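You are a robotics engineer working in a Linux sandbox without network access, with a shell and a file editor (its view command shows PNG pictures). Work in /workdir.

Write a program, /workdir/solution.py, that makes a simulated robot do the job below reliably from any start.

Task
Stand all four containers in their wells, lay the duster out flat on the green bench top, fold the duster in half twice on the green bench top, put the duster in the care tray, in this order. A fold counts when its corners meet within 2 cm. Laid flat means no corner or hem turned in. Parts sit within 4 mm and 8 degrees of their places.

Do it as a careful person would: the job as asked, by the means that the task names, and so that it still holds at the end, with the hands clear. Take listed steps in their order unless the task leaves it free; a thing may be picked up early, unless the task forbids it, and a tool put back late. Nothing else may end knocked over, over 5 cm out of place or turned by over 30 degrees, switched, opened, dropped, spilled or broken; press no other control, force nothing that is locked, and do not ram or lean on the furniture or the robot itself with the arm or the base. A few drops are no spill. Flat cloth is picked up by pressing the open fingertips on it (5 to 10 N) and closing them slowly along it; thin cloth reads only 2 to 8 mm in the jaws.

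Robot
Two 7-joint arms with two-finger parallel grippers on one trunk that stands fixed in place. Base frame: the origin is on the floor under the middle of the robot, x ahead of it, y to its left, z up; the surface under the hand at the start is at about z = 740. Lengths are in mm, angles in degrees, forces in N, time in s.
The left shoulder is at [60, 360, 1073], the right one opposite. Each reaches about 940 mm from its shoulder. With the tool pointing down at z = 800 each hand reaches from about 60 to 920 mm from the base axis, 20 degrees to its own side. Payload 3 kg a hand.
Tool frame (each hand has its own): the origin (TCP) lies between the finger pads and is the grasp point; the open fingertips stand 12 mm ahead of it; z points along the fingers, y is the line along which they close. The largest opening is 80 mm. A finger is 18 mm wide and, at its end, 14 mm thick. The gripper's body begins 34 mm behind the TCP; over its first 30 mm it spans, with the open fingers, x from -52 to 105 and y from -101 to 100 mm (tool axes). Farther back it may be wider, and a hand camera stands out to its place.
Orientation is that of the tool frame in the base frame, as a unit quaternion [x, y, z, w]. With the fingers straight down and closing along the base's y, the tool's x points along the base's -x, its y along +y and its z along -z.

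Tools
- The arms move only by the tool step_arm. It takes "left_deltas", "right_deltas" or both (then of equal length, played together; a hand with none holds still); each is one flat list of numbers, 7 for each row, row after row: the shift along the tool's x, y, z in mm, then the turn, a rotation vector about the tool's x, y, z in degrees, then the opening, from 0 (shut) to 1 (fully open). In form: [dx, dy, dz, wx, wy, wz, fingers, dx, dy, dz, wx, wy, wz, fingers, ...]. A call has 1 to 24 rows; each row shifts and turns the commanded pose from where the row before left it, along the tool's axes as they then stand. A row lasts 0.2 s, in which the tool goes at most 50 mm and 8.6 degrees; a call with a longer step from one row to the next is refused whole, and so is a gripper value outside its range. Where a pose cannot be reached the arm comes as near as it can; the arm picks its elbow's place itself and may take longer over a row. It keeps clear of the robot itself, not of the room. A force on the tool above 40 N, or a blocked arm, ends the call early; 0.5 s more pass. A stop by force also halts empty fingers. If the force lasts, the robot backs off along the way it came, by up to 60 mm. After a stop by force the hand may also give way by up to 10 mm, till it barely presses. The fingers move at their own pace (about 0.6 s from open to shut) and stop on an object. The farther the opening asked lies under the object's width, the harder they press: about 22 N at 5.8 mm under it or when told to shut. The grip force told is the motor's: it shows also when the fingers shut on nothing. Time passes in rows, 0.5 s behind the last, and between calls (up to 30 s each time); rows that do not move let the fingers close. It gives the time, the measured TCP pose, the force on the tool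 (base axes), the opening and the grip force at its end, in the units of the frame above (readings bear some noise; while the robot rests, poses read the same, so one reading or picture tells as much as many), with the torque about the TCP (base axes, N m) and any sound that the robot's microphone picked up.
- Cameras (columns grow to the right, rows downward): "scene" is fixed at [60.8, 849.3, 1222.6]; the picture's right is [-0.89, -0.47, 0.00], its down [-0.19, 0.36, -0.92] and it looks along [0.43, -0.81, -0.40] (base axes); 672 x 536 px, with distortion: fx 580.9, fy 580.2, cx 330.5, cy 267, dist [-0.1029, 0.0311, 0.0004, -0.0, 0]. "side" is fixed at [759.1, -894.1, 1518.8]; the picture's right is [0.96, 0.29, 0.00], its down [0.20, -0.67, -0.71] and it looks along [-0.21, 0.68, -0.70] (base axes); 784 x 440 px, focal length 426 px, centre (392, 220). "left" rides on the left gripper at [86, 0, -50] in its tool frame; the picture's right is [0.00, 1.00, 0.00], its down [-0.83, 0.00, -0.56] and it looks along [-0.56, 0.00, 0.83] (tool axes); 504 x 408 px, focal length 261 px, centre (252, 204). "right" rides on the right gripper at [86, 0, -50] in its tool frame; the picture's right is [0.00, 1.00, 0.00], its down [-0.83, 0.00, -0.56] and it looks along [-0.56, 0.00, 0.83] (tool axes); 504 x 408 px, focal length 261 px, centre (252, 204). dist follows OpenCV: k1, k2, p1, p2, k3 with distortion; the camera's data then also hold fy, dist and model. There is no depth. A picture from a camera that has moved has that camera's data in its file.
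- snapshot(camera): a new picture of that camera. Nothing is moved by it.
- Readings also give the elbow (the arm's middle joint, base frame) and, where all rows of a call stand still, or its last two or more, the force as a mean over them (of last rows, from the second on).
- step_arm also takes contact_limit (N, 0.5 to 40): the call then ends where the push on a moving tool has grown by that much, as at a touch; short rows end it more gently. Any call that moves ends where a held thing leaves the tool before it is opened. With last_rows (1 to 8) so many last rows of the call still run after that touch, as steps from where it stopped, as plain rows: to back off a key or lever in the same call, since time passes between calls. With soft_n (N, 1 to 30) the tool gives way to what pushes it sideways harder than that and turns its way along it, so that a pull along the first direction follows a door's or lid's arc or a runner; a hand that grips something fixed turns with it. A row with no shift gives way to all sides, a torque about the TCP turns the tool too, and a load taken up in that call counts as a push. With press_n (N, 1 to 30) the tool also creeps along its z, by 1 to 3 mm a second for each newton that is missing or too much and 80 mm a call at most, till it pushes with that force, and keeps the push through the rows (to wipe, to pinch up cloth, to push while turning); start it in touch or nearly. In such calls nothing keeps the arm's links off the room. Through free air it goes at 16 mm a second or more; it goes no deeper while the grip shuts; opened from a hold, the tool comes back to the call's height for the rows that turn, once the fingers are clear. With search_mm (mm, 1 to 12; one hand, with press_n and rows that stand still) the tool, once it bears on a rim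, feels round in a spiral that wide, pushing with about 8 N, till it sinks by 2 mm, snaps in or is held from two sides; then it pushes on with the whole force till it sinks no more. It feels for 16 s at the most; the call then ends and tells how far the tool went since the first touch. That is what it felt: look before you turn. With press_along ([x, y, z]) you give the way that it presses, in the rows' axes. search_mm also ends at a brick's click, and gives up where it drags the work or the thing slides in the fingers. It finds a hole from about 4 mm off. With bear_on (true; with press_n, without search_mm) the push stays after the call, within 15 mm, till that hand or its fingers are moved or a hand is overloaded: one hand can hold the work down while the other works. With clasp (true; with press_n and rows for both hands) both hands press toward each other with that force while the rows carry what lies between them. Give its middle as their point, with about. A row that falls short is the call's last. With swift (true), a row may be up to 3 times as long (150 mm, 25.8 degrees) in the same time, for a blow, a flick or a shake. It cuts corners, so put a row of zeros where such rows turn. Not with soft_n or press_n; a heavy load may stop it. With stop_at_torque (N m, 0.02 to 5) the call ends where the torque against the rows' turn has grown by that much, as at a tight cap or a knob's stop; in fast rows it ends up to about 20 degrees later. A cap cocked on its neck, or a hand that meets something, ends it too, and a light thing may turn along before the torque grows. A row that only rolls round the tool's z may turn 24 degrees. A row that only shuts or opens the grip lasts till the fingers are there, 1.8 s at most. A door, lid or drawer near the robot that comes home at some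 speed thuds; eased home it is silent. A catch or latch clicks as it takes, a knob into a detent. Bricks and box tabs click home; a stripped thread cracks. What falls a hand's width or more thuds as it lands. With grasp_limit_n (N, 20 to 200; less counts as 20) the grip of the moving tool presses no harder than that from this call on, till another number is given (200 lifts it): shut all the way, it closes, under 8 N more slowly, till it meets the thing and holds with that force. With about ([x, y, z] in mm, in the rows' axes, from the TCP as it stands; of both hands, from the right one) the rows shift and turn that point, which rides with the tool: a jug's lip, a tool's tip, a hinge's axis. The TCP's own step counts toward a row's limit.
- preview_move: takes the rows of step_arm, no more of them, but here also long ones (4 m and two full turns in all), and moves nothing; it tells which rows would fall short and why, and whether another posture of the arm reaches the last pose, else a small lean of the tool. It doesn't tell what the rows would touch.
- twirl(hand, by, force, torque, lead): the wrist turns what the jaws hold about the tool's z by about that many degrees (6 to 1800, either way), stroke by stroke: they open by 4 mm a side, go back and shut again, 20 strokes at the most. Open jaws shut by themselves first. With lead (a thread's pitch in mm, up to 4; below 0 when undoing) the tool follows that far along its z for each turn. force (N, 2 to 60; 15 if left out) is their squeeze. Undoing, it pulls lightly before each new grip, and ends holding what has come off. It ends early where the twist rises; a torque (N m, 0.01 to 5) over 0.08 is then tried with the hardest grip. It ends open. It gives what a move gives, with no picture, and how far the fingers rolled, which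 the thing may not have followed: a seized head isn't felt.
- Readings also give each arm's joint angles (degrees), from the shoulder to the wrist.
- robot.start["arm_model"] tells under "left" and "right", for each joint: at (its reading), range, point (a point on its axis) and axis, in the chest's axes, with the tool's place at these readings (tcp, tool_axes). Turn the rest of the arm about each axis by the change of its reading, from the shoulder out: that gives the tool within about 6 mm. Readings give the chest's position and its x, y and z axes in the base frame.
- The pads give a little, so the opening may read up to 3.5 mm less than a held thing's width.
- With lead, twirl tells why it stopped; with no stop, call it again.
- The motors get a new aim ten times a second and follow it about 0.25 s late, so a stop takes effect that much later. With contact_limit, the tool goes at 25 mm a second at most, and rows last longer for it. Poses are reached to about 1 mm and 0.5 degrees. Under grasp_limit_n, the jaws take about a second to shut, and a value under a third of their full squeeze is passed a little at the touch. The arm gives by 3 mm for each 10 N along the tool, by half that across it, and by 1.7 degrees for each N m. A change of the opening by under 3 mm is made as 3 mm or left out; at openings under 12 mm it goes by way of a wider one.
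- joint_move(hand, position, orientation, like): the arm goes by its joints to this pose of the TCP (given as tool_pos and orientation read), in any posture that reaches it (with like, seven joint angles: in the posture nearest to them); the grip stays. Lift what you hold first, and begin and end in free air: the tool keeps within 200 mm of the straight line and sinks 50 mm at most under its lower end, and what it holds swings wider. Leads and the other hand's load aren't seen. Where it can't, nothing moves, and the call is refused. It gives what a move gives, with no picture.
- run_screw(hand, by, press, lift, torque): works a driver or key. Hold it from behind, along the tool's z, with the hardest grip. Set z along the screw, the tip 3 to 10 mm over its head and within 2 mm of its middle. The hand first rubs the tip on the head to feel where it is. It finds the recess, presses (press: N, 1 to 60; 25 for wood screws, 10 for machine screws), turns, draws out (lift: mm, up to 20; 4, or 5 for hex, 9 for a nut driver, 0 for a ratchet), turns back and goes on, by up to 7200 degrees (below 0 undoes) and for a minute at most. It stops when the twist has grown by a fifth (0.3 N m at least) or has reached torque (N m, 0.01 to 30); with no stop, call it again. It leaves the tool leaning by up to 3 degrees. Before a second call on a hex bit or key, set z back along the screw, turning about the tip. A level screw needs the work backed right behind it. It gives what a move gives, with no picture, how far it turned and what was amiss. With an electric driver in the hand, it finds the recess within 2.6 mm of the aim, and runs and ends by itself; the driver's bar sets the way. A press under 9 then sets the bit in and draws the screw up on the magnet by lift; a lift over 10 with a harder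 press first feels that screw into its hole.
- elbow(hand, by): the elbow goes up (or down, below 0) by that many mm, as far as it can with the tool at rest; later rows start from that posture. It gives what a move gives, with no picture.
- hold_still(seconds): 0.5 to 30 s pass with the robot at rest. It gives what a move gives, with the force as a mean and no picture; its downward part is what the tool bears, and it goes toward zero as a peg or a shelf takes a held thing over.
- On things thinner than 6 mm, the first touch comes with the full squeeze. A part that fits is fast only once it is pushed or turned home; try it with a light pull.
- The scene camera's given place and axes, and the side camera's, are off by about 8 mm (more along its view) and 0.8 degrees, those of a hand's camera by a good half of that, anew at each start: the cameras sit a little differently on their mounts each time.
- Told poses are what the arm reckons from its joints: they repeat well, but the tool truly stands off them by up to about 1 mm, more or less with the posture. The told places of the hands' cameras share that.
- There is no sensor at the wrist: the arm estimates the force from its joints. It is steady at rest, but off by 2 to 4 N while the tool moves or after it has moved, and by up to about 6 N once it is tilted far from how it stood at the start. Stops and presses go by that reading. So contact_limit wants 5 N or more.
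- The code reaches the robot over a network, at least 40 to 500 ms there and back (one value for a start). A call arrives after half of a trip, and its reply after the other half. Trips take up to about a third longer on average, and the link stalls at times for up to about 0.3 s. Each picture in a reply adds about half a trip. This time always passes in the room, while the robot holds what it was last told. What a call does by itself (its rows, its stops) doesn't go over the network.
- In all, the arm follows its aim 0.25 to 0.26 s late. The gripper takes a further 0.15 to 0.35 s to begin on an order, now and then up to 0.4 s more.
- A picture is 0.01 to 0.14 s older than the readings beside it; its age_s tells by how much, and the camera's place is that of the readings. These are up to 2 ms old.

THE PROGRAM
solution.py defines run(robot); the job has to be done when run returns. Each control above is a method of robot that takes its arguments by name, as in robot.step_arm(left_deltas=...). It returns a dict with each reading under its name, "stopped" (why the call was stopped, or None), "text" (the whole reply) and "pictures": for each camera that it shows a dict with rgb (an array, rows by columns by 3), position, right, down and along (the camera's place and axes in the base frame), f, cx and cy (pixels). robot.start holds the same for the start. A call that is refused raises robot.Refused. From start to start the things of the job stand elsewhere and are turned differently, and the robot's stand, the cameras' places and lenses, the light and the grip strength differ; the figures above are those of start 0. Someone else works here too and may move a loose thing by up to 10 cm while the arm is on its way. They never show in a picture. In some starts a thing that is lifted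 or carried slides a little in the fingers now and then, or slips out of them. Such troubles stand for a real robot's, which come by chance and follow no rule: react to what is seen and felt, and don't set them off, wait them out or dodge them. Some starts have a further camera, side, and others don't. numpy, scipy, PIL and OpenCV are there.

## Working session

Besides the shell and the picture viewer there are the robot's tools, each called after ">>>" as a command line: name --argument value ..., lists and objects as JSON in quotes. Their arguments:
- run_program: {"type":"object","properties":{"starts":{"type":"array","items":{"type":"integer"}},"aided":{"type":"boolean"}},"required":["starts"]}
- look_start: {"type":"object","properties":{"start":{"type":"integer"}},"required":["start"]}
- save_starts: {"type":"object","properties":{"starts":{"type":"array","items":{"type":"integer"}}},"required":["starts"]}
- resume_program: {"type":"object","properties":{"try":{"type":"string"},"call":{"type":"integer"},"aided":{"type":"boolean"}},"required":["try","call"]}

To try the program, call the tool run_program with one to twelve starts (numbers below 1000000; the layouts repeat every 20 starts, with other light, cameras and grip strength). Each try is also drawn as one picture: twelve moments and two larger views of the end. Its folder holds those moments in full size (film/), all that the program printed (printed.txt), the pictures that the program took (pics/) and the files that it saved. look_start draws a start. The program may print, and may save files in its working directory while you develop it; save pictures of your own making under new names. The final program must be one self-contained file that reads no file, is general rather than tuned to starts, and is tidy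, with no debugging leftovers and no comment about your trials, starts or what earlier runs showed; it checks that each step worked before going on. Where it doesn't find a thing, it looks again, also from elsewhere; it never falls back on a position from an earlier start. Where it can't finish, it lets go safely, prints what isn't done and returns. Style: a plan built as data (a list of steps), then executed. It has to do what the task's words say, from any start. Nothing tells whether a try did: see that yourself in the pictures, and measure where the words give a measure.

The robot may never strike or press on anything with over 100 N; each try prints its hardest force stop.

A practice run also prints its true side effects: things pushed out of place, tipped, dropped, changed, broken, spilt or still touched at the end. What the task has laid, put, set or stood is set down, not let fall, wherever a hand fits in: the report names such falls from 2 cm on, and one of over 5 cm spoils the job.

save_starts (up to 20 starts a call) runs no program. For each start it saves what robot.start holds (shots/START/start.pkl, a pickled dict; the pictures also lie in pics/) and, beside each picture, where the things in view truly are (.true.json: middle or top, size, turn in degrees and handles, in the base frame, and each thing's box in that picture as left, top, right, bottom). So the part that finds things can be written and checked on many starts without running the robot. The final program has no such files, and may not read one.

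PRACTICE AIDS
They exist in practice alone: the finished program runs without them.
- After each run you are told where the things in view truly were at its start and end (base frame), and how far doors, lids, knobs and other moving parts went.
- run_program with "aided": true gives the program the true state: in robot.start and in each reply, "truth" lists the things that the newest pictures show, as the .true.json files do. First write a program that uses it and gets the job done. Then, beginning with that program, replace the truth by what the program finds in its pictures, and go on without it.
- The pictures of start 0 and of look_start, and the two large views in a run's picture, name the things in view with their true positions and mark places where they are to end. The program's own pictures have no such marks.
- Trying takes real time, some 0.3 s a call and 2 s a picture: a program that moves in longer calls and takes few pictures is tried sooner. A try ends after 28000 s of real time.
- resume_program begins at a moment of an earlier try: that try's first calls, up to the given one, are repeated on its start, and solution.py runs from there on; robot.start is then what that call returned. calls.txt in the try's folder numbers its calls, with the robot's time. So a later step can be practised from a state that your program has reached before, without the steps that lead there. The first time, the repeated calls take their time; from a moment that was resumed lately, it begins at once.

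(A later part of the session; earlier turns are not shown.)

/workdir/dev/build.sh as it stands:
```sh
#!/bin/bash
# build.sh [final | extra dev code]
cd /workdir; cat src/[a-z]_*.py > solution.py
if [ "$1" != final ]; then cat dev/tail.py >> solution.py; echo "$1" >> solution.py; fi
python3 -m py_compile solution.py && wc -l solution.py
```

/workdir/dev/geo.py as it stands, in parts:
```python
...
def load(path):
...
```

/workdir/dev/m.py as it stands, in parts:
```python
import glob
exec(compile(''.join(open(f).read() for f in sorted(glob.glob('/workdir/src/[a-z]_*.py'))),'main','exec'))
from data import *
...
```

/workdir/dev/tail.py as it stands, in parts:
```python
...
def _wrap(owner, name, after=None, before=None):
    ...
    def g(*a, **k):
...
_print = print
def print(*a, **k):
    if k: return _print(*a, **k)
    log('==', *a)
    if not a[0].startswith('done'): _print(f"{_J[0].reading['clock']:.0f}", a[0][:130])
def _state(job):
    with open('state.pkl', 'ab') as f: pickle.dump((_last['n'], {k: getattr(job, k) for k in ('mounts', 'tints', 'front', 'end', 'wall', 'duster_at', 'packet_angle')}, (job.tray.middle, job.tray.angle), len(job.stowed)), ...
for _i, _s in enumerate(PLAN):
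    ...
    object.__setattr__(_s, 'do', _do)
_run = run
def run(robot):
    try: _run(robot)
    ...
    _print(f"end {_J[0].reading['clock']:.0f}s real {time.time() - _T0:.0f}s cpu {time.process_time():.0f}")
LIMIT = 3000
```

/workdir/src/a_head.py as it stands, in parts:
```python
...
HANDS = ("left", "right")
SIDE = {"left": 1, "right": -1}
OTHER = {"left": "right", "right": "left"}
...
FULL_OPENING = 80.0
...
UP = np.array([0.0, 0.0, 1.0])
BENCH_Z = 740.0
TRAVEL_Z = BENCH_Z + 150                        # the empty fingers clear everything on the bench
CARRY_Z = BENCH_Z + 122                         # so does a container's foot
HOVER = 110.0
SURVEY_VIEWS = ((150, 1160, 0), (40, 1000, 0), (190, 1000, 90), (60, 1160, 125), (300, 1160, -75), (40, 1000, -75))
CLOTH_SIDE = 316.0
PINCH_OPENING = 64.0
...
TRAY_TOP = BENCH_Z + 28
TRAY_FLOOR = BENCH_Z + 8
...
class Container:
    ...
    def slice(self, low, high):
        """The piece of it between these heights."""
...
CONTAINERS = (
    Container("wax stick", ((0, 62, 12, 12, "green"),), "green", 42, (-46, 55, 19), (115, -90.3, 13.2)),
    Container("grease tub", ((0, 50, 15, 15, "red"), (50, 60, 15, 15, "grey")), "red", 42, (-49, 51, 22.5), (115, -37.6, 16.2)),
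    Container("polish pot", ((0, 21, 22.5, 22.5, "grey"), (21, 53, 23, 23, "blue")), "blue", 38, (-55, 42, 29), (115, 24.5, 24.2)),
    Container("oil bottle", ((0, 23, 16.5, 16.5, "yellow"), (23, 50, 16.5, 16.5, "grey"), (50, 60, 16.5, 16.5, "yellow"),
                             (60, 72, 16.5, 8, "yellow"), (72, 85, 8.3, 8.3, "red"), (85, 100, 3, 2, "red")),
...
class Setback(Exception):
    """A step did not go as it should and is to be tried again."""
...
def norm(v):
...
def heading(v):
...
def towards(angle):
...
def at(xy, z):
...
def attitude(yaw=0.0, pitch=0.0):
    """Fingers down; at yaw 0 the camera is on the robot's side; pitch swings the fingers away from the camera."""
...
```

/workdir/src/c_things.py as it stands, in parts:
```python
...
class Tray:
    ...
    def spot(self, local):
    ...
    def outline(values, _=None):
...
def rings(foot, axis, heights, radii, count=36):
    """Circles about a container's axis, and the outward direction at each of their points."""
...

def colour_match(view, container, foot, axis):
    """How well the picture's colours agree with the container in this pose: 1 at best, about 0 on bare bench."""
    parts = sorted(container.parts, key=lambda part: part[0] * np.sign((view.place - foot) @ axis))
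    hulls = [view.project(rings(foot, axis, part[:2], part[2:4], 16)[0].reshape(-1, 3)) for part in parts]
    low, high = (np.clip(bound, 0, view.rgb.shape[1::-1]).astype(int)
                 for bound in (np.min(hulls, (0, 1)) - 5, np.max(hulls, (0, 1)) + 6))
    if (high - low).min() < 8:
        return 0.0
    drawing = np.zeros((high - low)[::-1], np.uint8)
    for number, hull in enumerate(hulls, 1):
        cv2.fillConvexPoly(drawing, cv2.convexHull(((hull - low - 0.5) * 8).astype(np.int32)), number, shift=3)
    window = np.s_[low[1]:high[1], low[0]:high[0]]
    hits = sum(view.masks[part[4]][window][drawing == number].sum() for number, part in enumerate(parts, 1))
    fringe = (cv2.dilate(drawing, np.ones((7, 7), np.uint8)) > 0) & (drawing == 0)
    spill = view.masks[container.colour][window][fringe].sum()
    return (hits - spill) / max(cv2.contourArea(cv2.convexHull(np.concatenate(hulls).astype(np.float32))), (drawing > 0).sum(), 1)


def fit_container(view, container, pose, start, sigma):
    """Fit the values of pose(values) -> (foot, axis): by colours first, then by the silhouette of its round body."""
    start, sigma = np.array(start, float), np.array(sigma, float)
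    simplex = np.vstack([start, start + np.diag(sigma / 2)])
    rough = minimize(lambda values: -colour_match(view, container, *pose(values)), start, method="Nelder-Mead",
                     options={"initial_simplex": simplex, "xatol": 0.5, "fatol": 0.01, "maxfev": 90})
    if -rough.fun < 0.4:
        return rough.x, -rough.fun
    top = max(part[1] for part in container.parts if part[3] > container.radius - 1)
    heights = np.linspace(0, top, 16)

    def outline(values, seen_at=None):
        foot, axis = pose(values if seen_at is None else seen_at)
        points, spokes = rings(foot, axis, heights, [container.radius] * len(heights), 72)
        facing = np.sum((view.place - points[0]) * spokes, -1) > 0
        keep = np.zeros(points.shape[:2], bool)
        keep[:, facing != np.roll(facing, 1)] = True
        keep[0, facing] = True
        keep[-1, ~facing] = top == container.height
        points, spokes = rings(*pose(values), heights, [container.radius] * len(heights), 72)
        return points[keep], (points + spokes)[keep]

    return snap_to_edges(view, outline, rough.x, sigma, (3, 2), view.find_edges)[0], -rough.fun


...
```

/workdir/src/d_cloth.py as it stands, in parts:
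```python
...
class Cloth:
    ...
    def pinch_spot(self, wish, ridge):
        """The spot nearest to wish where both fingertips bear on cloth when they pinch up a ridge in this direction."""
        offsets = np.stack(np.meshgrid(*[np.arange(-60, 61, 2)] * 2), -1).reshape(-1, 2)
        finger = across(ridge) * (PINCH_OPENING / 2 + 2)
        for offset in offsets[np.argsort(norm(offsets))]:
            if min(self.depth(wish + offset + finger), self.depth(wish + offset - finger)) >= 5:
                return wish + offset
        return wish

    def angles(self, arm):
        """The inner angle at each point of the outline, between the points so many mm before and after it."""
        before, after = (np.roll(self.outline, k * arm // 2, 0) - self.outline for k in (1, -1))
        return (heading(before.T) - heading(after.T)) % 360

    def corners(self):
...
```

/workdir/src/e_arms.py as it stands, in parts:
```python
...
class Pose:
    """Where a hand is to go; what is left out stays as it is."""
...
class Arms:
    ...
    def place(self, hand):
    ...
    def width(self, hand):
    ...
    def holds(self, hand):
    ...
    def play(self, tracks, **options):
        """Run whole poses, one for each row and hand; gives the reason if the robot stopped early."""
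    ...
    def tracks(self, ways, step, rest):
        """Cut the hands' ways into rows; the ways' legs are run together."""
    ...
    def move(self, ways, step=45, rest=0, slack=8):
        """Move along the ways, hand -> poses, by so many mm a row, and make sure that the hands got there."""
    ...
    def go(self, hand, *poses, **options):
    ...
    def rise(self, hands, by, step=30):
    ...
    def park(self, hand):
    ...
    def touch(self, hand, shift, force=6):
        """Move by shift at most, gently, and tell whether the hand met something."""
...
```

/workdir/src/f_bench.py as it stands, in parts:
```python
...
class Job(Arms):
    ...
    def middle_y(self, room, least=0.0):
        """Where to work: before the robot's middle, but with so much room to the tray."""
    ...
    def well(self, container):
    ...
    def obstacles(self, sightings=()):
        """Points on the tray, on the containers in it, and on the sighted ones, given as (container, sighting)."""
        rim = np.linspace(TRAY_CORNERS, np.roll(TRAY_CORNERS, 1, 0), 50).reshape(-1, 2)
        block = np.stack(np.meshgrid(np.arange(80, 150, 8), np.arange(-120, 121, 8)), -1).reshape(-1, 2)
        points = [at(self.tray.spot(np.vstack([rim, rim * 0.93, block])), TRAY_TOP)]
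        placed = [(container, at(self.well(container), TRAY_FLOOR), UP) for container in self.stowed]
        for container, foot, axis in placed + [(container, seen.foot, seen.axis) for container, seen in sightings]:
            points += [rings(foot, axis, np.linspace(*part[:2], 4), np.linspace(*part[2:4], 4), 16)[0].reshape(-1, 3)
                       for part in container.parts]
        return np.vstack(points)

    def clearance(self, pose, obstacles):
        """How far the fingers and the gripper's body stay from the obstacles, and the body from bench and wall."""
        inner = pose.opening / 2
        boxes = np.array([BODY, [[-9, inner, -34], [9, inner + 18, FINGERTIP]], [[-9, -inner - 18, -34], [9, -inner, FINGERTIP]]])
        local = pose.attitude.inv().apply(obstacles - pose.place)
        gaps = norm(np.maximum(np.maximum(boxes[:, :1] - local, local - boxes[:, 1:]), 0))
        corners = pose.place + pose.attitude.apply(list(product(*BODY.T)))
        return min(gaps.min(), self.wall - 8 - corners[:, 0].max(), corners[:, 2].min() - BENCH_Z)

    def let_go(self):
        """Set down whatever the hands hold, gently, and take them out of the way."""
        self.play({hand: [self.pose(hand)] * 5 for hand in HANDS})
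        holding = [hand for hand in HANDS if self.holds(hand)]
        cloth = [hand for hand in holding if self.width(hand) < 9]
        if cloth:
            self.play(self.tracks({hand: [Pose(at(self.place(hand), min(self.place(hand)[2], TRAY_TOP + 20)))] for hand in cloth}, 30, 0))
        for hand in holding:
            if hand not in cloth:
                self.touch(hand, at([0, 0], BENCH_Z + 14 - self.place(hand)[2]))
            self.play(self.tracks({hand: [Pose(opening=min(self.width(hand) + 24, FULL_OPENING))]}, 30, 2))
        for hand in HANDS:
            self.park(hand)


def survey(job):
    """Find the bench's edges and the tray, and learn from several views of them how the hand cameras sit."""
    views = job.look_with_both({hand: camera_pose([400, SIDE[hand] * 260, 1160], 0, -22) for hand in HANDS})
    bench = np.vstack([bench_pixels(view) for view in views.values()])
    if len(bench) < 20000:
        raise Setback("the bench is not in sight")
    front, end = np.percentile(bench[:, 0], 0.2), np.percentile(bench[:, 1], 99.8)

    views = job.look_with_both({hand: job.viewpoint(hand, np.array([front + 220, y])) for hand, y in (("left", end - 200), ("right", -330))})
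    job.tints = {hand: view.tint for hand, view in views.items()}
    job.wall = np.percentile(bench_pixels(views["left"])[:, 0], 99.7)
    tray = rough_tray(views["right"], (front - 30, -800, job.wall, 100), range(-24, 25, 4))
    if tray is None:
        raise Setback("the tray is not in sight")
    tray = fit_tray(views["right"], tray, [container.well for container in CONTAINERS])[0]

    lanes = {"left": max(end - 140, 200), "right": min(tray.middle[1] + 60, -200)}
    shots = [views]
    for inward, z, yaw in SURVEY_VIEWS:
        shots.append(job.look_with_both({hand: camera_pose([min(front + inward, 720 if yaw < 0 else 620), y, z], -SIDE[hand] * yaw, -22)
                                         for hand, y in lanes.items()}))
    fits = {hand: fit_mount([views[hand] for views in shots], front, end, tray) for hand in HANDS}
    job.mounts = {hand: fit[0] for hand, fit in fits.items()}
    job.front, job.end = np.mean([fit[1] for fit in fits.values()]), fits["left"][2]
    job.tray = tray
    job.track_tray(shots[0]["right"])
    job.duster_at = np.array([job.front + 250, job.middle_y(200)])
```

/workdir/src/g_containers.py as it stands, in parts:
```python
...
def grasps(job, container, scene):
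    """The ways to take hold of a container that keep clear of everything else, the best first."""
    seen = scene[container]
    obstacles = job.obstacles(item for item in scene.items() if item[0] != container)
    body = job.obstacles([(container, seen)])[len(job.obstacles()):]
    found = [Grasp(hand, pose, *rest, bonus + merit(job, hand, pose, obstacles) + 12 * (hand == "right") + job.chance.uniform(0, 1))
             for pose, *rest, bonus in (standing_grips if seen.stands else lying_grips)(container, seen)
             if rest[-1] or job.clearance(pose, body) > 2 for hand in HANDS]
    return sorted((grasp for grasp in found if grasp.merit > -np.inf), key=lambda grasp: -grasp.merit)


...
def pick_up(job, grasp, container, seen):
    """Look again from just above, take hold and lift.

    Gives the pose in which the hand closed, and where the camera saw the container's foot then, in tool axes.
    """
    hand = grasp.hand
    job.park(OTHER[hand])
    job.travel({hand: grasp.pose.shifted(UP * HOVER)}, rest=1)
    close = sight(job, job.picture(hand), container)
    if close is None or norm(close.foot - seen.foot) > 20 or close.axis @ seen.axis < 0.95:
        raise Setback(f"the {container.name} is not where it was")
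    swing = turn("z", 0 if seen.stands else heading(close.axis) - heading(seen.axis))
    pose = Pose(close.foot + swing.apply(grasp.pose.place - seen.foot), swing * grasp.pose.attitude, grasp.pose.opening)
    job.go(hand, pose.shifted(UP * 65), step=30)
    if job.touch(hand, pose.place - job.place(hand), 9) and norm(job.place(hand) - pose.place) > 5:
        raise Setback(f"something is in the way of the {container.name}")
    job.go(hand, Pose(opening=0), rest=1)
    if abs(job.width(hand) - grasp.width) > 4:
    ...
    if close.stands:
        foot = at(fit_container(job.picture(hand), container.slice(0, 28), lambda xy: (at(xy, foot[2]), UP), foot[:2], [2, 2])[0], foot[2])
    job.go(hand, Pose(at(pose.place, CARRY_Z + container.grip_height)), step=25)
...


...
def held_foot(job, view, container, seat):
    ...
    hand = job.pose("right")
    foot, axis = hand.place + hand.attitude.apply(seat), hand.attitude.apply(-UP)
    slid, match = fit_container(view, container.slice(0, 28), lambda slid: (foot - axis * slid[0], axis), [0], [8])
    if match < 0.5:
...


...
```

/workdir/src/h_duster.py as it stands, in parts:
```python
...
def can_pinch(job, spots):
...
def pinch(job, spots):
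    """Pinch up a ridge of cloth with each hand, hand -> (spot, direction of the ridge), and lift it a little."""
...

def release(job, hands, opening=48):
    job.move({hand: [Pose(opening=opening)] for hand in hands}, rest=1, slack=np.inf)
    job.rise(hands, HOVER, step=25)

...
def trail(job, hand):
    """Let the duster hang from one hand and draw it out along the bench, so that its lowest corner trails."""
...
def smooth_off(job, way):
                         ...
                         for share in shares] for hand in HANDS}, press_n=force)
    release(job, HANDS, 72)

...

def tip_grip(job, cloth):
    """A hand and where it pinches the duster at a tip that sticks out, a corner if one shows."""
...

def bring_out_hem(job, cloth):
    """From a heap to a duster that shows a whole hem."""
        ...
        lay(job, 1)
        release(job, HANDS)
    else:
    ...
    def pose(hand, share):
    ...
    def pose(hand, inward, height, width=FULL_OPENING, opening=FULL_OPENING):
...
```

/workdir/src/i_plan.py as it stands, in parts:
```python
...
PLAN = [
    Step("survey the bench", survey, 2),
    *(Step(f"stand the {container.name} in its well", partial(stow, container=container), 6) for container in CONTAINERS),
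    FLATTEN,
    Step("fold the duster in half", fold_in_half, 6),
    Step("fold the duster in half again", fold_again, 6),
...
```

```bash
cd /workdir; cat > dev/sub.py <<'EOF'
def sub(path, old, new, cnt=1):
    path = '/workdir/' + path
    s=open(path).read(); assert s.count(old)>=1, (path, old); open(path,'w').write(s.replace(old,new) if cnt==0 else s.replace(old,new,cnt))
def cut(path, a, b, new):
    path = '/workdir/' + path
    s=open(path).read(); i=s.index(a); j=s.index(b, i+1) if b else len(s); open(path,'w').write(s[:i]+new+s[j:])
A,B,C,D,E,F,G,H,I=['src/'+n+'.py' for n in 'a_head b_view c_things d_cloth e_arms f_bench g_containers h_duster i_plan'.split()]
T='dev/tail.py'
EOF
cd dev; python3 - <<'EOF'
from sub import *
sub(C,'''def fit_container(view, container, pose, start, sigma):
    """Fit the values of pose(values) -> (foot, axis): by colours first, then by the silhouette of its round body."""
    start, sigma = np.array(start, float), np.array(sigma, float)
''','''def fit_container(view, container, pose, start, sigma, up_to=np.inf):
    """Fit the values of pose(values) -> (foot, axis): by colours first, then by the silhouette of its round body."""
    start, sigma, shape = np.array(start, float), np.array(sigma, float), container.slice(0, up_to)
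''')
sub(C,'-colour_match(view, container, *pose(values))','-colour_match(view, shape, *pose(values))')
sub(C,'for part in container.parts if part[3] > container.radius - 1','for part in shape.parts if part[3] > container.radius - 1')
sub(C,'''def colour_match(''','''def surface(container, foot, axis):
    return np.vstack([rings(foot, axis, np.linspace(*part[:2], 4), np.linspace(*part[2:4], 4), 16)[0].reshape(-1, 3)
                      for part in container.parts])


def colour_match(''')
cut(F,'        points = [at(self.tray.spot(np.vstack([rim','    def clearance','''        return np.vstack([at(self.tray.spot(np.vstack([rim, rim * 0.93, block])), TRAY_TOP),
                          *(surface(container, at(self.well(container), TRAY_FLOOR), UP) for container in self.stowed),
                          *(surface(container, seen.foot, seen.axis) for container, seen in sightings)])

''')
sub(G,'body = job.obstacles([(container, seen)])[len(job.obstacles()):]','body = surface(container, seen.foot, seen.axis)')
sub(G,'container.slice(0, 28), lambda xy: (at(xy, foot[2]), UP), foot[:2], [2, 2])','container, lambda xy: (at(xy, foot[2]), UP), foot[:2], [2, 2], FOOT)')
sub(G,'container.slice(0, 28), lambda slid: (foot - axis * slid[0], axis), [0], [8])','container, lambda slid: (foot - axis * slid[0], axis), [0], [8], FOOT)')
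sub(A,'HOVER = 110.0\n','HOVER = 110.0\nFOOT = 28.0                                     # so much of a held container shows below the fingers\n')
EOF
cd ..; dev/build.sh "LIMIT=2500"
```

```text
1597 solution.py
```

>>> run_program --starts '[3]' --aided true

```text
start 3: the program ran to its end; ended at 990 s after 438 calls; force stops 0; side effects: ca cloth on the floor; picture: runs/064_start3/film.png
truly, at the start (base frame, mm): light oil bottle middle [431.0, 213.0, 790.0], turned 125.0 degrees; metal polish pot middle [565.0, 245.0, 766.0], turned 54.0 degrees; grease tub middle [511.0, 173.0, 770.0], turned 51.0 degrees; wax stick middle [492.0, 292.0, 771.0], turned 92.0 degrees; duster middle [537.0, -42.0, 763.0], its own corners [[534.0, -47.0, 741.0], [532.0, 65.0, 741.0], [566.0, -43.0, 794.0], [541.0, -186.0, 741.0]], 20% lying open; green bench top top [610.0, -35.0, 740.0], turned 90.0 degrees; care tray top [504.0, -350.0, 748.0], turned 90.0 degrees; light switch rocker middle [884.0, 250.0, 1193.0], turned to 7.0 degrees (shut -7.0, open 7.0); care tray middle [535.0, -350.0, 754.0], turned -90.0 degrees
truly, at the end (base frame, mm): light oil bottle middle [648.0, -264.0, 798.0], turned -176.0 degrees; metal polish pot middle [650.0, -326.0, 774.0], turned 174.0 degrees; grease tub middle [649.0, -389.0, 778.0], turned -8.0 degrees; wax stick middle [650.0, -439.0, 779.0], turned -134.0 degrees; duster middle [407.0, 489.0, 9.0], its own corners [[514.0, 452.0, 35.0], [431.0, 340.0, 1.0], [505.0, 637.0, 1.0], [244.0, 541.0, 7.0]], 46% lying open; green bench top top [610.0, -35.0, 740.0], turned 90.0 degrees; care tray top [502.0, -350.0, 748.0], turned 90.0 degrees; care tray middle [533.0, -350.0, 754.0], turned -90.0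 degrees
truly, parts that move: light switch rocker turns from -7 (shut) to 7 (open) degrees: 7 at the start, 7 to 7 on the way, 7 at the end; door lever turns from 0 (shut) to 40 (open) degrees: -0 at the start, -0 to -0 on the way, -0 at the end
solution.py:1564: RuntimeWarning: invalid value encountered in arccos
  _wrap(G, 'pick_up', lambda r, job, g, c, s: log('  picked w', job.width(g.hand)), lambda job, g, c, s: log('pick', c.name, g.hand, g.pose.place, 'yaw %.0f' % yaw_of(g.hand, g.pose.attitude), 'lean %.0f' % np.degrees(np.arccos(-g.pose.attitude.apply(UP)[2])), g.stands, 'merit %.0f' % g.merit))
307 setback in 'lay the duster flat': the right hand fell short of [539. 160. 870.]
353 setback in 'lay the duster flat': the duster is not in sight
388 setback in 'lay the duster flat': the duster is not in sight
425 setback in 'lay the duster flat': the duster is not in sight
460 setback in 'lay the duster flat': the duster is not in sight
494 setback in 'lay the duster flat': the duster is not in sight
529 setback in 'lay the duster flat': the duster is not in sight
565 setback in 'lay the duster flat': the duster is not in sight
600 setback in 'lay the duster flat': the duster is not in sight
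634 setback in 'lay the duster flat': the duster is not in sight
669 setback in 'lay the duster flat': the duster is not in sight
705 setback in 'lay the duster flat': the duster is not in sight
740 setback in 'lay the duster flat': the duster is not in sight
776 setback in 'lay the duster flat': the duster is not in sight
809 setback in 'lay the duster flat': the duster is not in sight
844 setback in 'lay the duster flat': the duster is not in sight
880 setback in 'lay the duster flat': the duster is not in sight
914 setback in 'lay the duster flat': the duster is not in sight
950 setback in 'lay the duster flat': the duster is not in sight
984 setback in 'lay the duster flat': the duster is not in sight
990 not done: lay the duster flat; fold the duster in half; fold the duster in half again; put the duster in the tray; check the wells
end 990s real 1463s cpu 32
```

```bash
cd /workdir; grep -v "sight" runs/064_start3/log.txt | cut -c1-260 | head -70; python3 dev/grid.py 064_start3 4 1.0 d0
```

```text
   33 #25 survey front 339.1 end 439.8 wall 874.6 tray [ 535.3 -350.9] -0.04 T [535.0, -350.0, 754.0] mounts [1.23, -2.56, -4.55, -0.06, 0.12, -0.39] [-0.63, -5.22, 4.18, -0.06, 0.38, -0.32]
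   33 #25 == done: survey the bench
   42 #28 pick wax stick left [490.  291.7 782. ] yaw -105 lean 0 True merit 19
   53 #32   touch False [491.7 291.3 782.8] [1.1, -1.0, 0.3]
   58 #35   picked w 22.9
   65 #38   touch True [628.7  -0.1 782.3] [1.5, -0.2, 0.1]
   70 #40   set down [629.1  -0.  782. ] yaw -30
   72 #42 pick wax stick right [627.6  -0.6 782. ] yaw 30 lean 0 True merit 33
   86 #47   touch False [627.6   0.6 781.3] [0.0, -0.1, 2.3]
   91 #50   picked w 22.9
   94 #52   held seat [-0.4  0.9 41.5] foot-tcp [ -0.9   0.6 -39.1] mid [ 647.7 -441.4  894.2] T [650.0, -441.0, 892.0] 0 well [ 650.4 -439.5] lift -2.4 share 0.85
   97 #54   held seat [-0.4  0.9 41.5] foot-tcp [ -1.    0.3 -38.6] mid [ 650.7 -439.3  829.3] T [652.0, -438.0, 826.0] 0 well [ 650.3 -439.6] lift -0.5 share 1.06
  101 #56   touch True [ 651.3 -440.1  789.4] [-0.4, 1.3, 1.7]
  106 #59   in well wax stick True [652.0, -439.0, 779.0] 0 tray [535.0, -350.0, 754.0]
  106 #59 == done: stand the wax stick in its well
  113 #62 pick grease tub right [508.4 172.2 782. ] yaw 150 lean 0 True merit 30
  127 #67   touch False [510.5 173.  782.5] [-1.5, -0.1, 0.2]
  131 #70   picked w 29.2
  135 #72   held seat [-1.5  0.7 42.6] foot-tcp [ -0.6   1.3 -42. ] mid [ 649.3 -385.2  892.2] T [650.0, -386.0, 892.0] 0 well [ 650.4 -388.1] lift -0.2 share 0.89
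  138 #74   held seat [-1.5  0.7 42.6] foot-tcp [ -0.7   1.7 -41.9] mid [ 650.3 -387.1  828.4] T [651.0, -389.0, 828.0] 0 well [ 650.2 -387.9] lift -0.4 share 0.99
  142 #76   touch True [ 651.2 -389.3  809.5] [-1.9, 0.2, 0.6]
  150 #77   STOP stopped in row 6 (right hand): it sank and bears again, or is held from two sides; the commanded pose is now t [ 430.4  470.2 1050.6] [ 648.6 -388.7  790.8]
  157 #81   in well grease tub True [649.0, -389.0, 778.0] 0 tray [533.0, -350.0, 754.0]
  157 #81 == done: stand the grease tub in its well
  162 #84 pick polish pot left [563.  245.2 778. ] yaw -75 lean nan True merit 20
  174 #88   touch False [564.  244.9 777.4] [1.3, -1.0, 0.3]
  178 #91   picked w 45.8
  185 #94   touch True [430.1  60.  777.8] [-0.4, -0.2, -1.4]
  189 #96   set down [429.1  60.  778. ] yaw -15
  192 #98 pick polish pot right [427.8  58.8 778. ] yaw 30 lean 0 True merit 33
  206 #103   touch False [429.9  58.7 779.1] [-0.6, 0.0, -0.9]
  211 #106   picked w 45.8
  214 #108   held seat [-2.3  0.7 38.2] foot-tcp [ -0.5   2.5 -37. ] mid [ 649.1 -324.1  888.1] T [650.0, -325.0, 887.0] 0 well [ 648.6 -325.7] lift -1.9 share 0.95
  217 #110   held seat [-2.3  0.7 38.2] foot-tcp [ -0.9   2.4 -37.7] mid [ 648.3 -324.9  824. ] T [649.0, -326.0, 824.0] 1 well [ 648.5 -325.5] lift -1.5 share 0.88
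  222 #112   touch True [ 649.9 -327.5  786.1] [0.3, 1.1, 0.9]
  226 #115   in well polish pot True [650.0, -326.0, 774.0] 0 tray [533.0, -350.0, 754.0]
  226 #115 == done: stand the polish pot in its well
  232 #118 pick oil bottle right [428.9 213.2 824. ] yaw 30 lean 0 True merit 33
  246 #123   touch False [431.1 213.5 824.1] [0.4, -0.4, 0.9]
  251 #126   picked w 15.8
  255 #128   held seat [-0.5 -0.8 84.4] foot-tcp [  1.3   0.9 -83.4] mid [ 650.1 -262.8  912.4] T [650.0, -263.0, 912.0] 1 well [ 649.  -265.4] lift 1.8 share 0.83
  258 #130   held seat [-0.5 -0.8 84.4] foot-tcp [  0.8   0.2 -84.6] mid [ 648.5 -266.3  846.6] T [648.0, -267.0, 847.0] 1 well [ 648.6 -264.4] lift -0.0 share 0.89
  263 #132   touch True [ 648.  -263.8  832.2] [0.3, 0.2, 0.9]
  267 #135   in well oil bottle True [648.0, -264.0, 798.0] 0 tray [533.0, -350.0, 754.0]
  267 #135 == done: stand the oil bottle in its well
  272 #137 cloth 1 flatten whole 1 area 0.21 L [107.7  80. ] W [229.6 237.5] ang 0.1 stray 26.7 blunt 32.4 hems [] near [146.7 147.3] T (534,-47,1) (532,65,1) (566,-43,54) (541,-186,1) sides [112. 125. 155. 139.] max 251 open 0.2 top 65
  276 #138 pinch {'left': ([528.0, 5.0], -88)}
  288 #142   pinched [8.4]
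  302 #147 cloth 2 trail whole 1 area 0.16 L [93.6 97.6] W [259.2 143.3] ang 1.0 stray 27.4 blunt 20.8 hems [] near [164.6 156.5] T (528,231,36) (551,347,31) (556,250,63) (510,93,6) sides [118. 102. 173. 142.] max 258 open 0.17 top 88
  302 #147 pinch {'right': ([539.0, 160.0], 87)}
  307 #148 == setback in 'lay the duster flat': the right hand fell short of [539. 160. 870.]
  990 #438 == not done: lay the duster flat; fold the duster in half; fold the duster in half again; put the duster in the tray; check the wells and take the hands away
(816, 408) 2
```

View /workdir/dev/v.png

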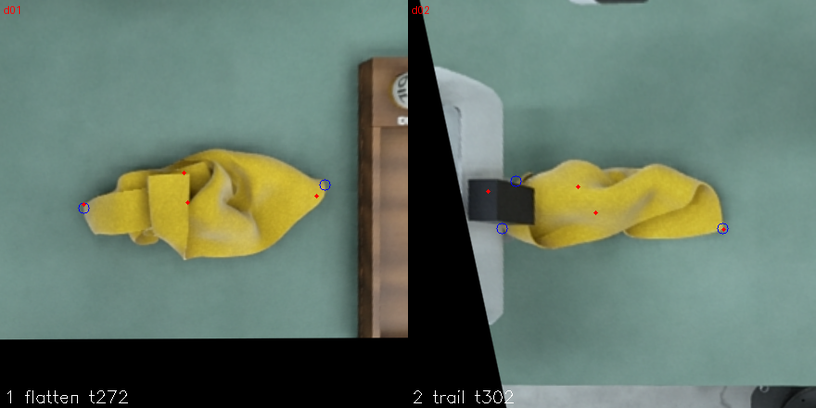

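```bash
cd /workdir; sed -n 136,160p runs/064_start3/calls.txt | cut -c1-200; ls runs/064_start3/film; python3 dev/grid.py 064_start3 4 1.0 s137 s147 s15; cat dev/proto.py | head -130
```

```text
136 271.8 s step_arm
137 272.2 s snapshot
138 275.9 s step_arm
139 279.5 s step_arm
140 281.5 s step_arm
141 286.6 s step_arm
142 288.0 s step_arm
143 292.1 s step_arm
144 297.8 s step_arm
145 298.8 s step_arm
146 302.3 s step_arm
147 302.6 s snapshot
148 307.2 s step_arm
149 309.1 s step_arm
150 310.1 s step_arm
151 312.2 s step_arm
152 316.9 s step_arm
153 320.8 s step_arm
154 324.5 s step_arm
155 324.8 s snapshot
156 328.6 s step_arm
157 332.4 s step_arm
158 332.8 s snapshot
159 337.3 s step_arm
160 341.0 s step_arm
00_0s.png
01_39s.png
02_82s.png
03_110s.png
04_159s.png
05_224s.png
06_317s.png
07_446s.png
08_616s.png
09_726s.png
10_850s.png
11_990s.png
(2016, 408) 4
from lib import *
import os,json
SIDE={'left':1,'right':-1}; OTHER={'left':'right','right':'left'}
class P(Bot):
    def setup(s):
        t=s.thing('care tray')['centre']; s.xf=t[0]-185; s.yt=t[1]+120; s.yl=s.yt+660; s.yc=max(0,s.yt+270)
        s.no=int(os.getcwd().split('start')[-1])
    def log(s,**k): open('log.jsonl','a').write(json.dumps(k,default=lambda a:np.round(a,1).tolist())+'\n')
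    def clear(s):
        for k,n in enumerate(['light oil bottle','wax stick','grease tub','metal polish pot']):
            hz=69 if k==0 else 42
            for _ in range(2):
                c=np.array(s.thing(n)['centre']); d=s.thing(n)['size'][0]
                if c[2]<755: break
                R=ori(-90,0,0)
                s.go('left',[c[0],c[1],890],R,(d+24)/80); s.go('left',[c[0],c[1],740+hz],step=35,rest=1); s.go('left',g=0)
                q=[s.xf+30+k*55,s.yl-26]
                r=s.path(left=[([c[0],c[1],890],),([*q,890],),([*q,742+hz],)],step=35,rest=1)
                s.go('left',g=(d+20)/80); s.go('left',s.pos('left')+[0,0,110])
                if not r['stopped']: break
    def park(s,h): return ([430,SIDE[h]*470,1050],ori(-SIDE[h]*60),1)
    def look(s,h,xy,tag,pts=None):
        sh=np.array([60,SIDE[h]*360]); d=np.array(xy)-sh; xy=sh+d*min(1,690/np.linalg.norm(d))
        p=over(s,h,xy,1130); o=outline(p); s.pic=p; s.show(tag)
        if pts is None: draw(s,p,tag)
        return o
    def pinches(s,jobs,tag,gap=None,press=None):
        gap=gap or s.gap; press=press or s.press; g=gap/80
        s.path(**{h:[([*xy,870],ori(yaw_for(h,r)),g)] for h,(xy,r) in jobs.items()})
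        s.path(step=30,rest=1,**{h:[([*xy,775],),([*xy,760],)] for h,(xy,r) in jobs.items()})
        err={h:s.pos(h)[:2]-jobs[h][0] for h in jobs}
        rows=[0,0,0,0,0,0,g]*8
        s.take(s.r.step_arm(**{h+'_deltas':rows for h in jobs},press_n=press))
        pre={h:(s.pos(h)[2],s.force(h)[2],s.rot(h).inv().apply(s.st[h+'_ft_torque'])[0]) for h in jobs}
        rows=[]
        for i in range(1,s.n+1): rows+=[0,0,0,0,0,0,g*(1-i/s.n)]
        rows+=[0]*7*2
        s.take(s.r.step_arm(**{h+'_deltas':rows for h in jobs},press_n=press))
        for h in jobs: s.grip[h]=0
        w={h:s.width(h) for h in jobs}
        s.path(step=8,rest=1,**{h:[(s.pos(h)+[0,0,24],)] for h in jobs})
        for h in jobs:
            s.log(tag=tag,h=h,gap=gap,press=press,n=s.n,pre=pre[h],w0=w[h],w=s.width(h),err=err[h])
            print('   pinch',tag,h,jobs[h][0],'err',err[h],'z,F,T',np.round(pre[h],2),'w',w[h],s.width(h))
        return all(s.width(h)>.6 for h in jobs)
    def release(s,*H,g=.6,up=110):
        s.path(rest=1,**{h:[(None,None,g)] for h in H}); s.path(step=25,**{h:[(s.pos(h)+[0,0,up],)] for h in H})
    def kite(s,h):
        k=SIDE[h]; x=s.xf+110; y=k*360-k*min(np.sqrt(735**2-(x-60)**2),360+(230 if k<0 else -s.yt-60))
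        R=ori(-k*90); p=s.pos(h)
        s.path(**{h:[([p[0],p[1],900],),([x,y,1165],R)]},step=35,rest=2); s.show('hang')
        s.path(**{h:[([x+5,y+k*30,1130],),([x+50,y+k*380,800],),([x+60,y+k*450,785],)]},step=25)
        return s.width(h)>.6
    def lay(s,L,away,depth=290):
        near=s.xf+np.interp(s.xf,[400,500],[70,30]); z=740+depth+25
        def pose(h,x,zz):
            tilt=np.clip((x-690)/4,0,28)*np.clip((zz-790)/150,0,1)
            return ([x,s.yc+SIDE[h]*L/2,zz],Rot.from_euler('y',-tilt,degrees=True)*ori(-SIDE[h]*90))
        if away: xs=[near-50,near-25,near+depth-50,near+depth-5]
        else: xs=[near+depth+50,near+depth+25,near+55,near+10]
        zs=[z,z-25,785,760]
        mid=(s.pos('left')+s.pos('right'))/2; v=(s.pos('left')-s.pos('right'))[:2]; a0=ang(v)-90; L0=np.linalg.norm(v)
        ways={h:[] for h in SIDE}
        for h in SIDE:
            y0=ang(-s.rot(h).apply([1,0,0])); y0=(y0+SIDE[h]*90+180)%360-180
            ways[h].append(([*s.pos(h)[:2],880],))
            for f in(.33,.66):
                c=mid[:2]*(1-f)+np.array([min(xs[0],680),s.yc])*f
                ways[h].append(([*(c+SIDE[h]*dirv(90+a0*(1-f))*(L0*(1-f)+L*f-10)/2),880+(z-880)*min(1,f*1.5)],ori(-SIDE[h]*90+y0*(1-f))))
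            ways[h].append(pose(h,xs[0],zs[0]))
        r=s.path(step=30,rest=3,**ways); s.show('hang2'); print('   at',s.pos('left'),s.pos('right'))
        if min(s.width(h) for h in SIDE)<.6: return False
        s.path(step=22,**{h:[pose(h,x,zz) for x,zz in zip(xs[1:],zs[1:])] for h in SIDE}); s.show('laid'); print('   at',s.pos('left'),s.pos('right'))
        return True
    def drop(s):
        H=[h for h in SIDE if s.width(h)>.6 and s.grip[h]==0]
        if H:
            s.path(step=30,**{h:[([*s.pos(h)[:2],775],)] for h in H}); s.release(*H)
        s.path(**{h:[([*s.pos(h)[:2],max(900,s.pos(h)[2])],),s.park(h)] for h in SIDE})
    def centre(s): return np.array(s.thing('duster')['centre'][:2])
    def flat(s):
        C=corners(s); d=np.linalg.norm(C-np.roll(C,1,0),axis=1); print('   sides',d)
        return d.min()>285 and s.thing('duster')['lies_open']>.93
    def hem_jobs(s,o,a,b,gap,inset=(13,13)):
        t=unit(b-a); n=np.array([-t[1],t[0]]); n=n if n@(o.mean(0)-a)>0 else -n
        pa=spot(o,a+t*inset[0]+n*(gap/2+8),t,gap); pb=spot(o,b-t*inset[1]+n*(gap/2+8),t,gap)
        if pa[1]<pb[1]: pa,pb=pb,pa
        t=unit(pa-pb); away=np.array([t[1],-t[0]])@n<0
        return {'left':(pa,t),'right':(pb,t)},away
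    def spread(s):
        h='right'
        s.path(**{k:[s.park(k)] for k in SIDE})
        for rnd in range(4):
            h='right' if s.centre()[1]<40 else 'left'
            o=s.look(h,s.centre(),'heap'); c=o.mean(0); C=corners(s)
            tip=o[np.argmax(np.linalg.norm(o-c,axis=1)-.2*SIDE[OTHER[h]]*o[:,1])]; r=unit(c-tip)
            if not s.pinches({h:(spot(o,tip+r*20,r,s.gap),r)},'heap'): s.drop(); continue
            for k in range(3):
                if not s.kite(h): break
                g=OTHER[h]; A=s.pos(h)[:2]
                o=s.look(g,A-[40,SIDE[h]*310],'kite'); tip=o[np.argmax(np.linalg.norm(o-A,axis=1))]; ln=np.linalg.norm(tip-A); print('   kite length',ln)
                r=unit(A-tip)
                if ln>345: break
                if not s.pinches({g:(spot(o,tip+r*20,r,s.gap),r)},'tip'): break
                s.release(h); s.path(**{h:[s.park(h)]}); h=g
            if s.width(h)<.6 or ln<=345: s.drop(); continue
            ok=False
            for k in range(2):
                d=np.linalg.norm(o-tip,axis=1); cand=o[abs(d-135)<2]; Q=cand[np.argmax(cand[:,0]*(1,-1)[k])]; r=unit(Q-A); Q=spot(o,Q,r,s.gap)
                ok=s.pinches({g:(Q,r)},'Q')
                if ok: break
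                s.release(g); o=s.look(g,A-[40,SIDE[h]*310],'kite')
            if not ok or not s.lay(np.linalg.norm(Q-A),True,265): s.drop(); continue
            A=s.pos(h)[:2]; s.drop(); o=s.look(g,s.centre(),'S3')
            D=o[np.argmin(o[:,0])]; cand=o[(abs(np.linalg.norm(o-D,axis=1)-255)<3)]
            if not len(cand): s.drop(); continue
            E=cand[np.argmin(np.linalg.norm(cand-A,axis=1))]
            jobs,away=s.hem_jobs(o,D,E,s.gap,(13,0))
            for k in range(3):
                s.path(**{g:[s.park(g)]})
                if not s.pinches(jobs,'hem%d'%k) or not s.lay(np.linalg.norm(jobs['left'][0]-jobs['right'][0])-3,away,270): s.drop(); break
                s.drop(); o=s.look(g,s.centre(),'S4_%d'%k)
                if s.flat(): return True
                sg=-1 if away else 1
                jobs,away=s.hem_jobs(o,o[np.argmax(o@[sg,1])],o[np.argmax(o@[sg,-1])],s.gap)
            s.drop()
        return False
```

View /workdir/dev/v.png

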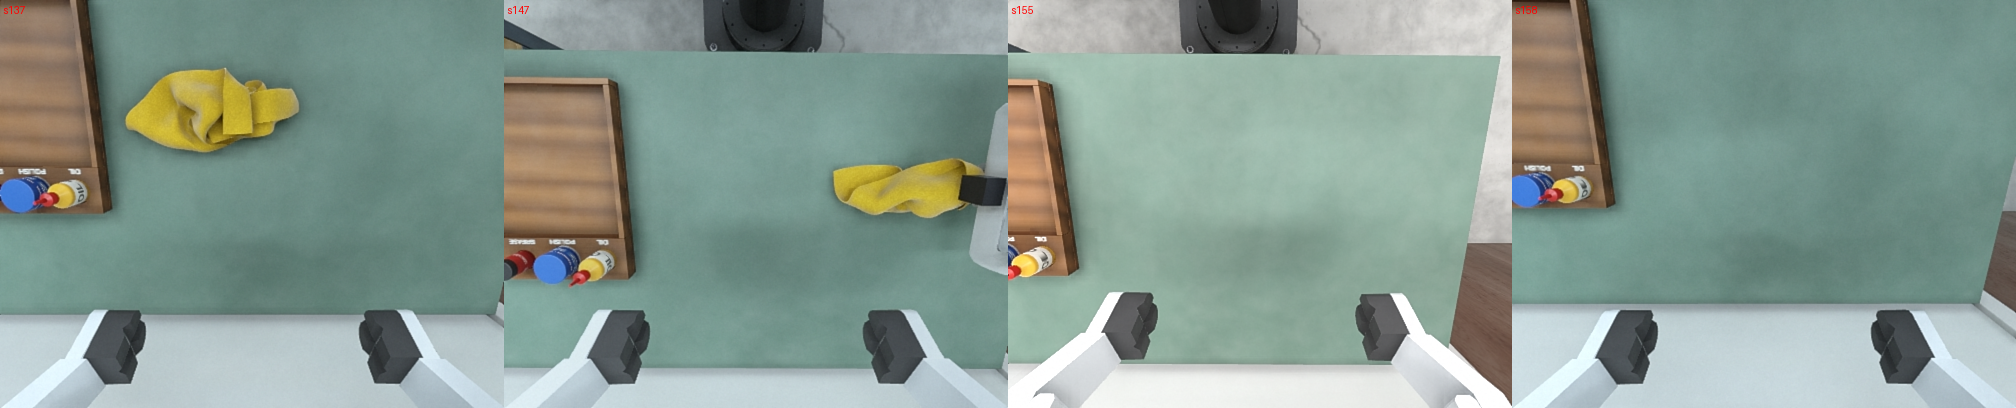

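```bash
cd /workdir/dev; python3 - <<'EOF'
from sub import *
cut(F,'    def let_go(self):','\n\ndef survey','''    def let_go(self):
        """Set down whatever the hands hold, gently, and take them out of the way."""
        self.play({hand: [self.pose(hand)] * 5 for hand in HANDS})
        holding = [hand for hand in HANDS if self.holds(hand)]
        cloth = [hand for hand in holding if self.width(hand) < 12]
        if cloth:
            self.put_down_duster(cloth)
        for hand in set(holding) - set(cloth):
            self.touch(hand, at([0, 0], BENCH_Z + 14 - self.place(hand)[2]))
            self.play(self.tracks({hand: [Pose(opening=min(self.width(hand) + 24, FULL_OPENING))]}, 30, 2))
        for hand in HANDS:
            self.park(hand)

    def put_down_duster(self, hands):
        """Bring the duster that these hands hold well onto the bench, lower it and let it go."""
        middle = np.mean([self.place(hand)[:2] for hand in hands], 0)
        shift = np.clip(middle, [self.front + 200, self.middle_y(200, -np.inf)], [self.front + 300, self.end - 200]) - middle
        heights = {hand: self.place(hand)[2] for hand in hands}
        ways = {hand: [Pose(self.place(hand) + at(shift, 0) * share + UP * (z - heights[hand]))
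                       for share, z in ((0, max(heights[hand], TRAVEL_Z)), (1, max(heights[hand], TRAVEL_Z)), (1, BENCH_Z + 45))]
                + [Pose(opening=FULL_OPENING)] for hand in hands}
        self.play(self.tracks(ways, 30, 3))
        self.rise(hands, 200)
''')
sub(D,'''    def angles(self, arm):''','''    def tip_pinches(self, tip):
        """Pinches near this tip of the outline as (spot, ridge), the nearest first."""
        inward = heading(self.outline[norm(self.outline - tip) < 60].mean(0) - tip)
        pinches = [(self.pinch_spot(tip + towards(inward) * 20, towards(inward + skew)), towards(inward + skew), abs(skew) / 6)
                   for skew in (0, 40, -40, 90)]
        return [pinch[:2] for pinch in sorted(pinches, key=lambda pinch: norm(pinch[0] - tip) + pinch[2])]

    def angles(self, arm):''')
sub(D,'''                return wish + offset
        return wish
''','''                return wish + offset
        return wish
''')
cut(H,'def tip_grip(','def bring_out_hem','''def tip_grip(job, cloth, tips):
    """A hand and where it pinches the duster, at the first of these tips that has room for it."""
    for tip in tips:
        pinches = cloth.tip_pinches(tip)
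        for hand, spot in product(sorted(HANDS, key=lambda hand: -SIDE[hand] * (tip[1] - cloth.middle[1])), pinches):
            if can_pinch(job, {hand: spot}):
                return hand, spot
    raise Setback("there is no room to pinch the duster")


def draw_out(job, cloth):
    """Get hold of a corner and draw the duster out along its diagonal; gives the hand, the outline and the trailing tip."""
    reach = norm(cloth.outline - cloth.middle) + job.chance.uniform(0, 20, len(cloth.outline))
    reach[cloth.corners()] += 40
    tips = cloth.outline[np.argsort(-reach)[::4]]
    for _ in range(5):
        hand, spot = tip_grip(job, cloth, tips)
        job.park(OTHER[hand])
        pinch(job, {hand: spot})
        cloth = trail(job, hand)
        reach = norm(cloth.outline - job.place(hand)[:2])
        tips = cloth.outline[np.argsort(-reach)[::4]]
        if reach.max() > 345:
            return hand, cloth, tips[0]
        release(job, [hand])
    raise Setback("no corner of the duster was found")


''')
sub(H,'''def release(job, hands, opening=48):
    job.move({hand: [Pose(opening=opening)] for hand in hands}, rest=1, slack=np.inf)
''','''def release(job, hands):
    job.move({hand: [Pose(opening=FULL_OPENING)] for hand in hands}, rest=2, slack=np.inf)
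''')
sub(H,'release(job, HANDS, 72)','release(job, HANDS)')
sub(T,"_run = run\n",'''def resume(folder, done):
    """begin after so many finished steps of that try"""
    with open(f'/workdir/runs/{folder}/state.pkl', 'rb') as f: st = [pickle.load(f) for _ in range(done)][-1]
    def setup(r, job, robot):
        vars(job).update(st[1]); job.tray = Tray(*st[2]); job.stowed = list(CONTAINERS[:st[3]]); _last['n'] = st[0]
    _wrap(Job, '__init__', setup)
    done_first = [True]
    for s in PLAN[:done]:
        def skip(job, f=s.do, k=[0]):
            k[0] += 1
            if k[0] > 1: f(job)
        object.__setattr__(s, 'do', skip)
_run = run
''')
sub(T,"np.degrees(np.arccos(-g.pose.attitude.apply(UP)[2]))","np.degrees(np.arccos(min(1,-g.pose.attitude.apply(UP)[2])))")
sub(T,"    if not a[0].startswith('done'): _print(f\"{_J[0].reading['clock']:.0f}\", a[0][:130])","""    if not a[0].startswith('done'):
        _print(f"{_J[0].reading['clock']:.0f}", a[0].replace('setback in ', '')[:110]); _last['sb'] = _last.get('sb', 0) + 1
        if _last['sb'] >= MAXSB: raise KeyboardInterrupt""")
sub(T,"LIMIT = 3000","LIMIT = 3000; MAXSB = 8")
EOF
cd ..; dev/build.sh "resume('064_start3',5); MAXSB=3"
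```

```text
1623 solution.py
```

>>> resume_program --try "064_start3" --call 135 --aided true

```text
start 3: the program ran to its end; ended at 751 s after 156 calls; force stops 0; side effects: ca cloth is still touched; picture: runs/065_start3/film.png
truly, at the start (base frame, mm): light oil bottle middle [431.0, 213.0, 790.0], turned 125.0 degrees; metal polish pot middle [565.0, 245.0, 766.0], turned 54.0 degrees; grease tub middle [511.0, 173.0, 770.0], turned 51.0 degrees; wax stick middle [492.0, 292.0, 771.0], turned 92.0 degrees; duster middle [537.0, -42.0, 763.0], its own corners [[534.0, -47.0, 741.0], [532.0, 65.0, 741.0], [566.0, -43.0, 794.0], [541.0, -186.0, 741.0]], 20% lying open; green bench top top [610.0, -35.0, 740.0], turned 90.0 degrees; care tray top [504.0, -350.0, 748.0], turned 90.0 degrees; light switch rocker middle [884.0, 250.0, 1193.0], turned to 7.0 degrees (shut -7.0, open 7.0); care tray middle [535.0, -350.0, 754.0], turned -90.0 degrees
truly, at the end (base frame, mm): light oil bottle middle [648.0, -264.0, 798.0], turned -176.0 degrees; metal polish pot middle [650.0, -326.0, 774.0], turned 174.0 degrees; grease tub middle [649.0, -389.0, 778.0], turned -8.0 degrees; wax stick middle [650.0, -439.0, 779.0], turned -134.0 degrees; duster middle [490.0, -160.0, 773.0], its own corners [[432.0, -189.0, 842.0], [426.0, -193.0, 833.0], [429.0, -194.0, 840.0], [425.0, -192.0, 842.0]], 19% lying open; green bench top top [610.0, -35.0, 740.0], turned 90.0 degrees; care tray top [502.0, -350.0, 748.0], turned 90.0 degrees; care tray middle [533.0, -350.0, 754.0], turned -90.0 degrees
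truly, parts that move: light switch rocker turns from -7 (shut) to 7 (open) degrees: 7 at the start, 7 to 7 on the way, 7 at the end; door lever turns from 0 (shut) to 40 (open) degrees: -0 at the start, -0 to -0 on the way, -0 at the end
384 'lay the duster flat': the left hand fell short of [439.  78. 870.]
533 'lay the duster flat': the duster is not between the fingers
750 'put the duster in the tray': the tray is not in sight
TIME
end 750s real 2171s cpu 10
```

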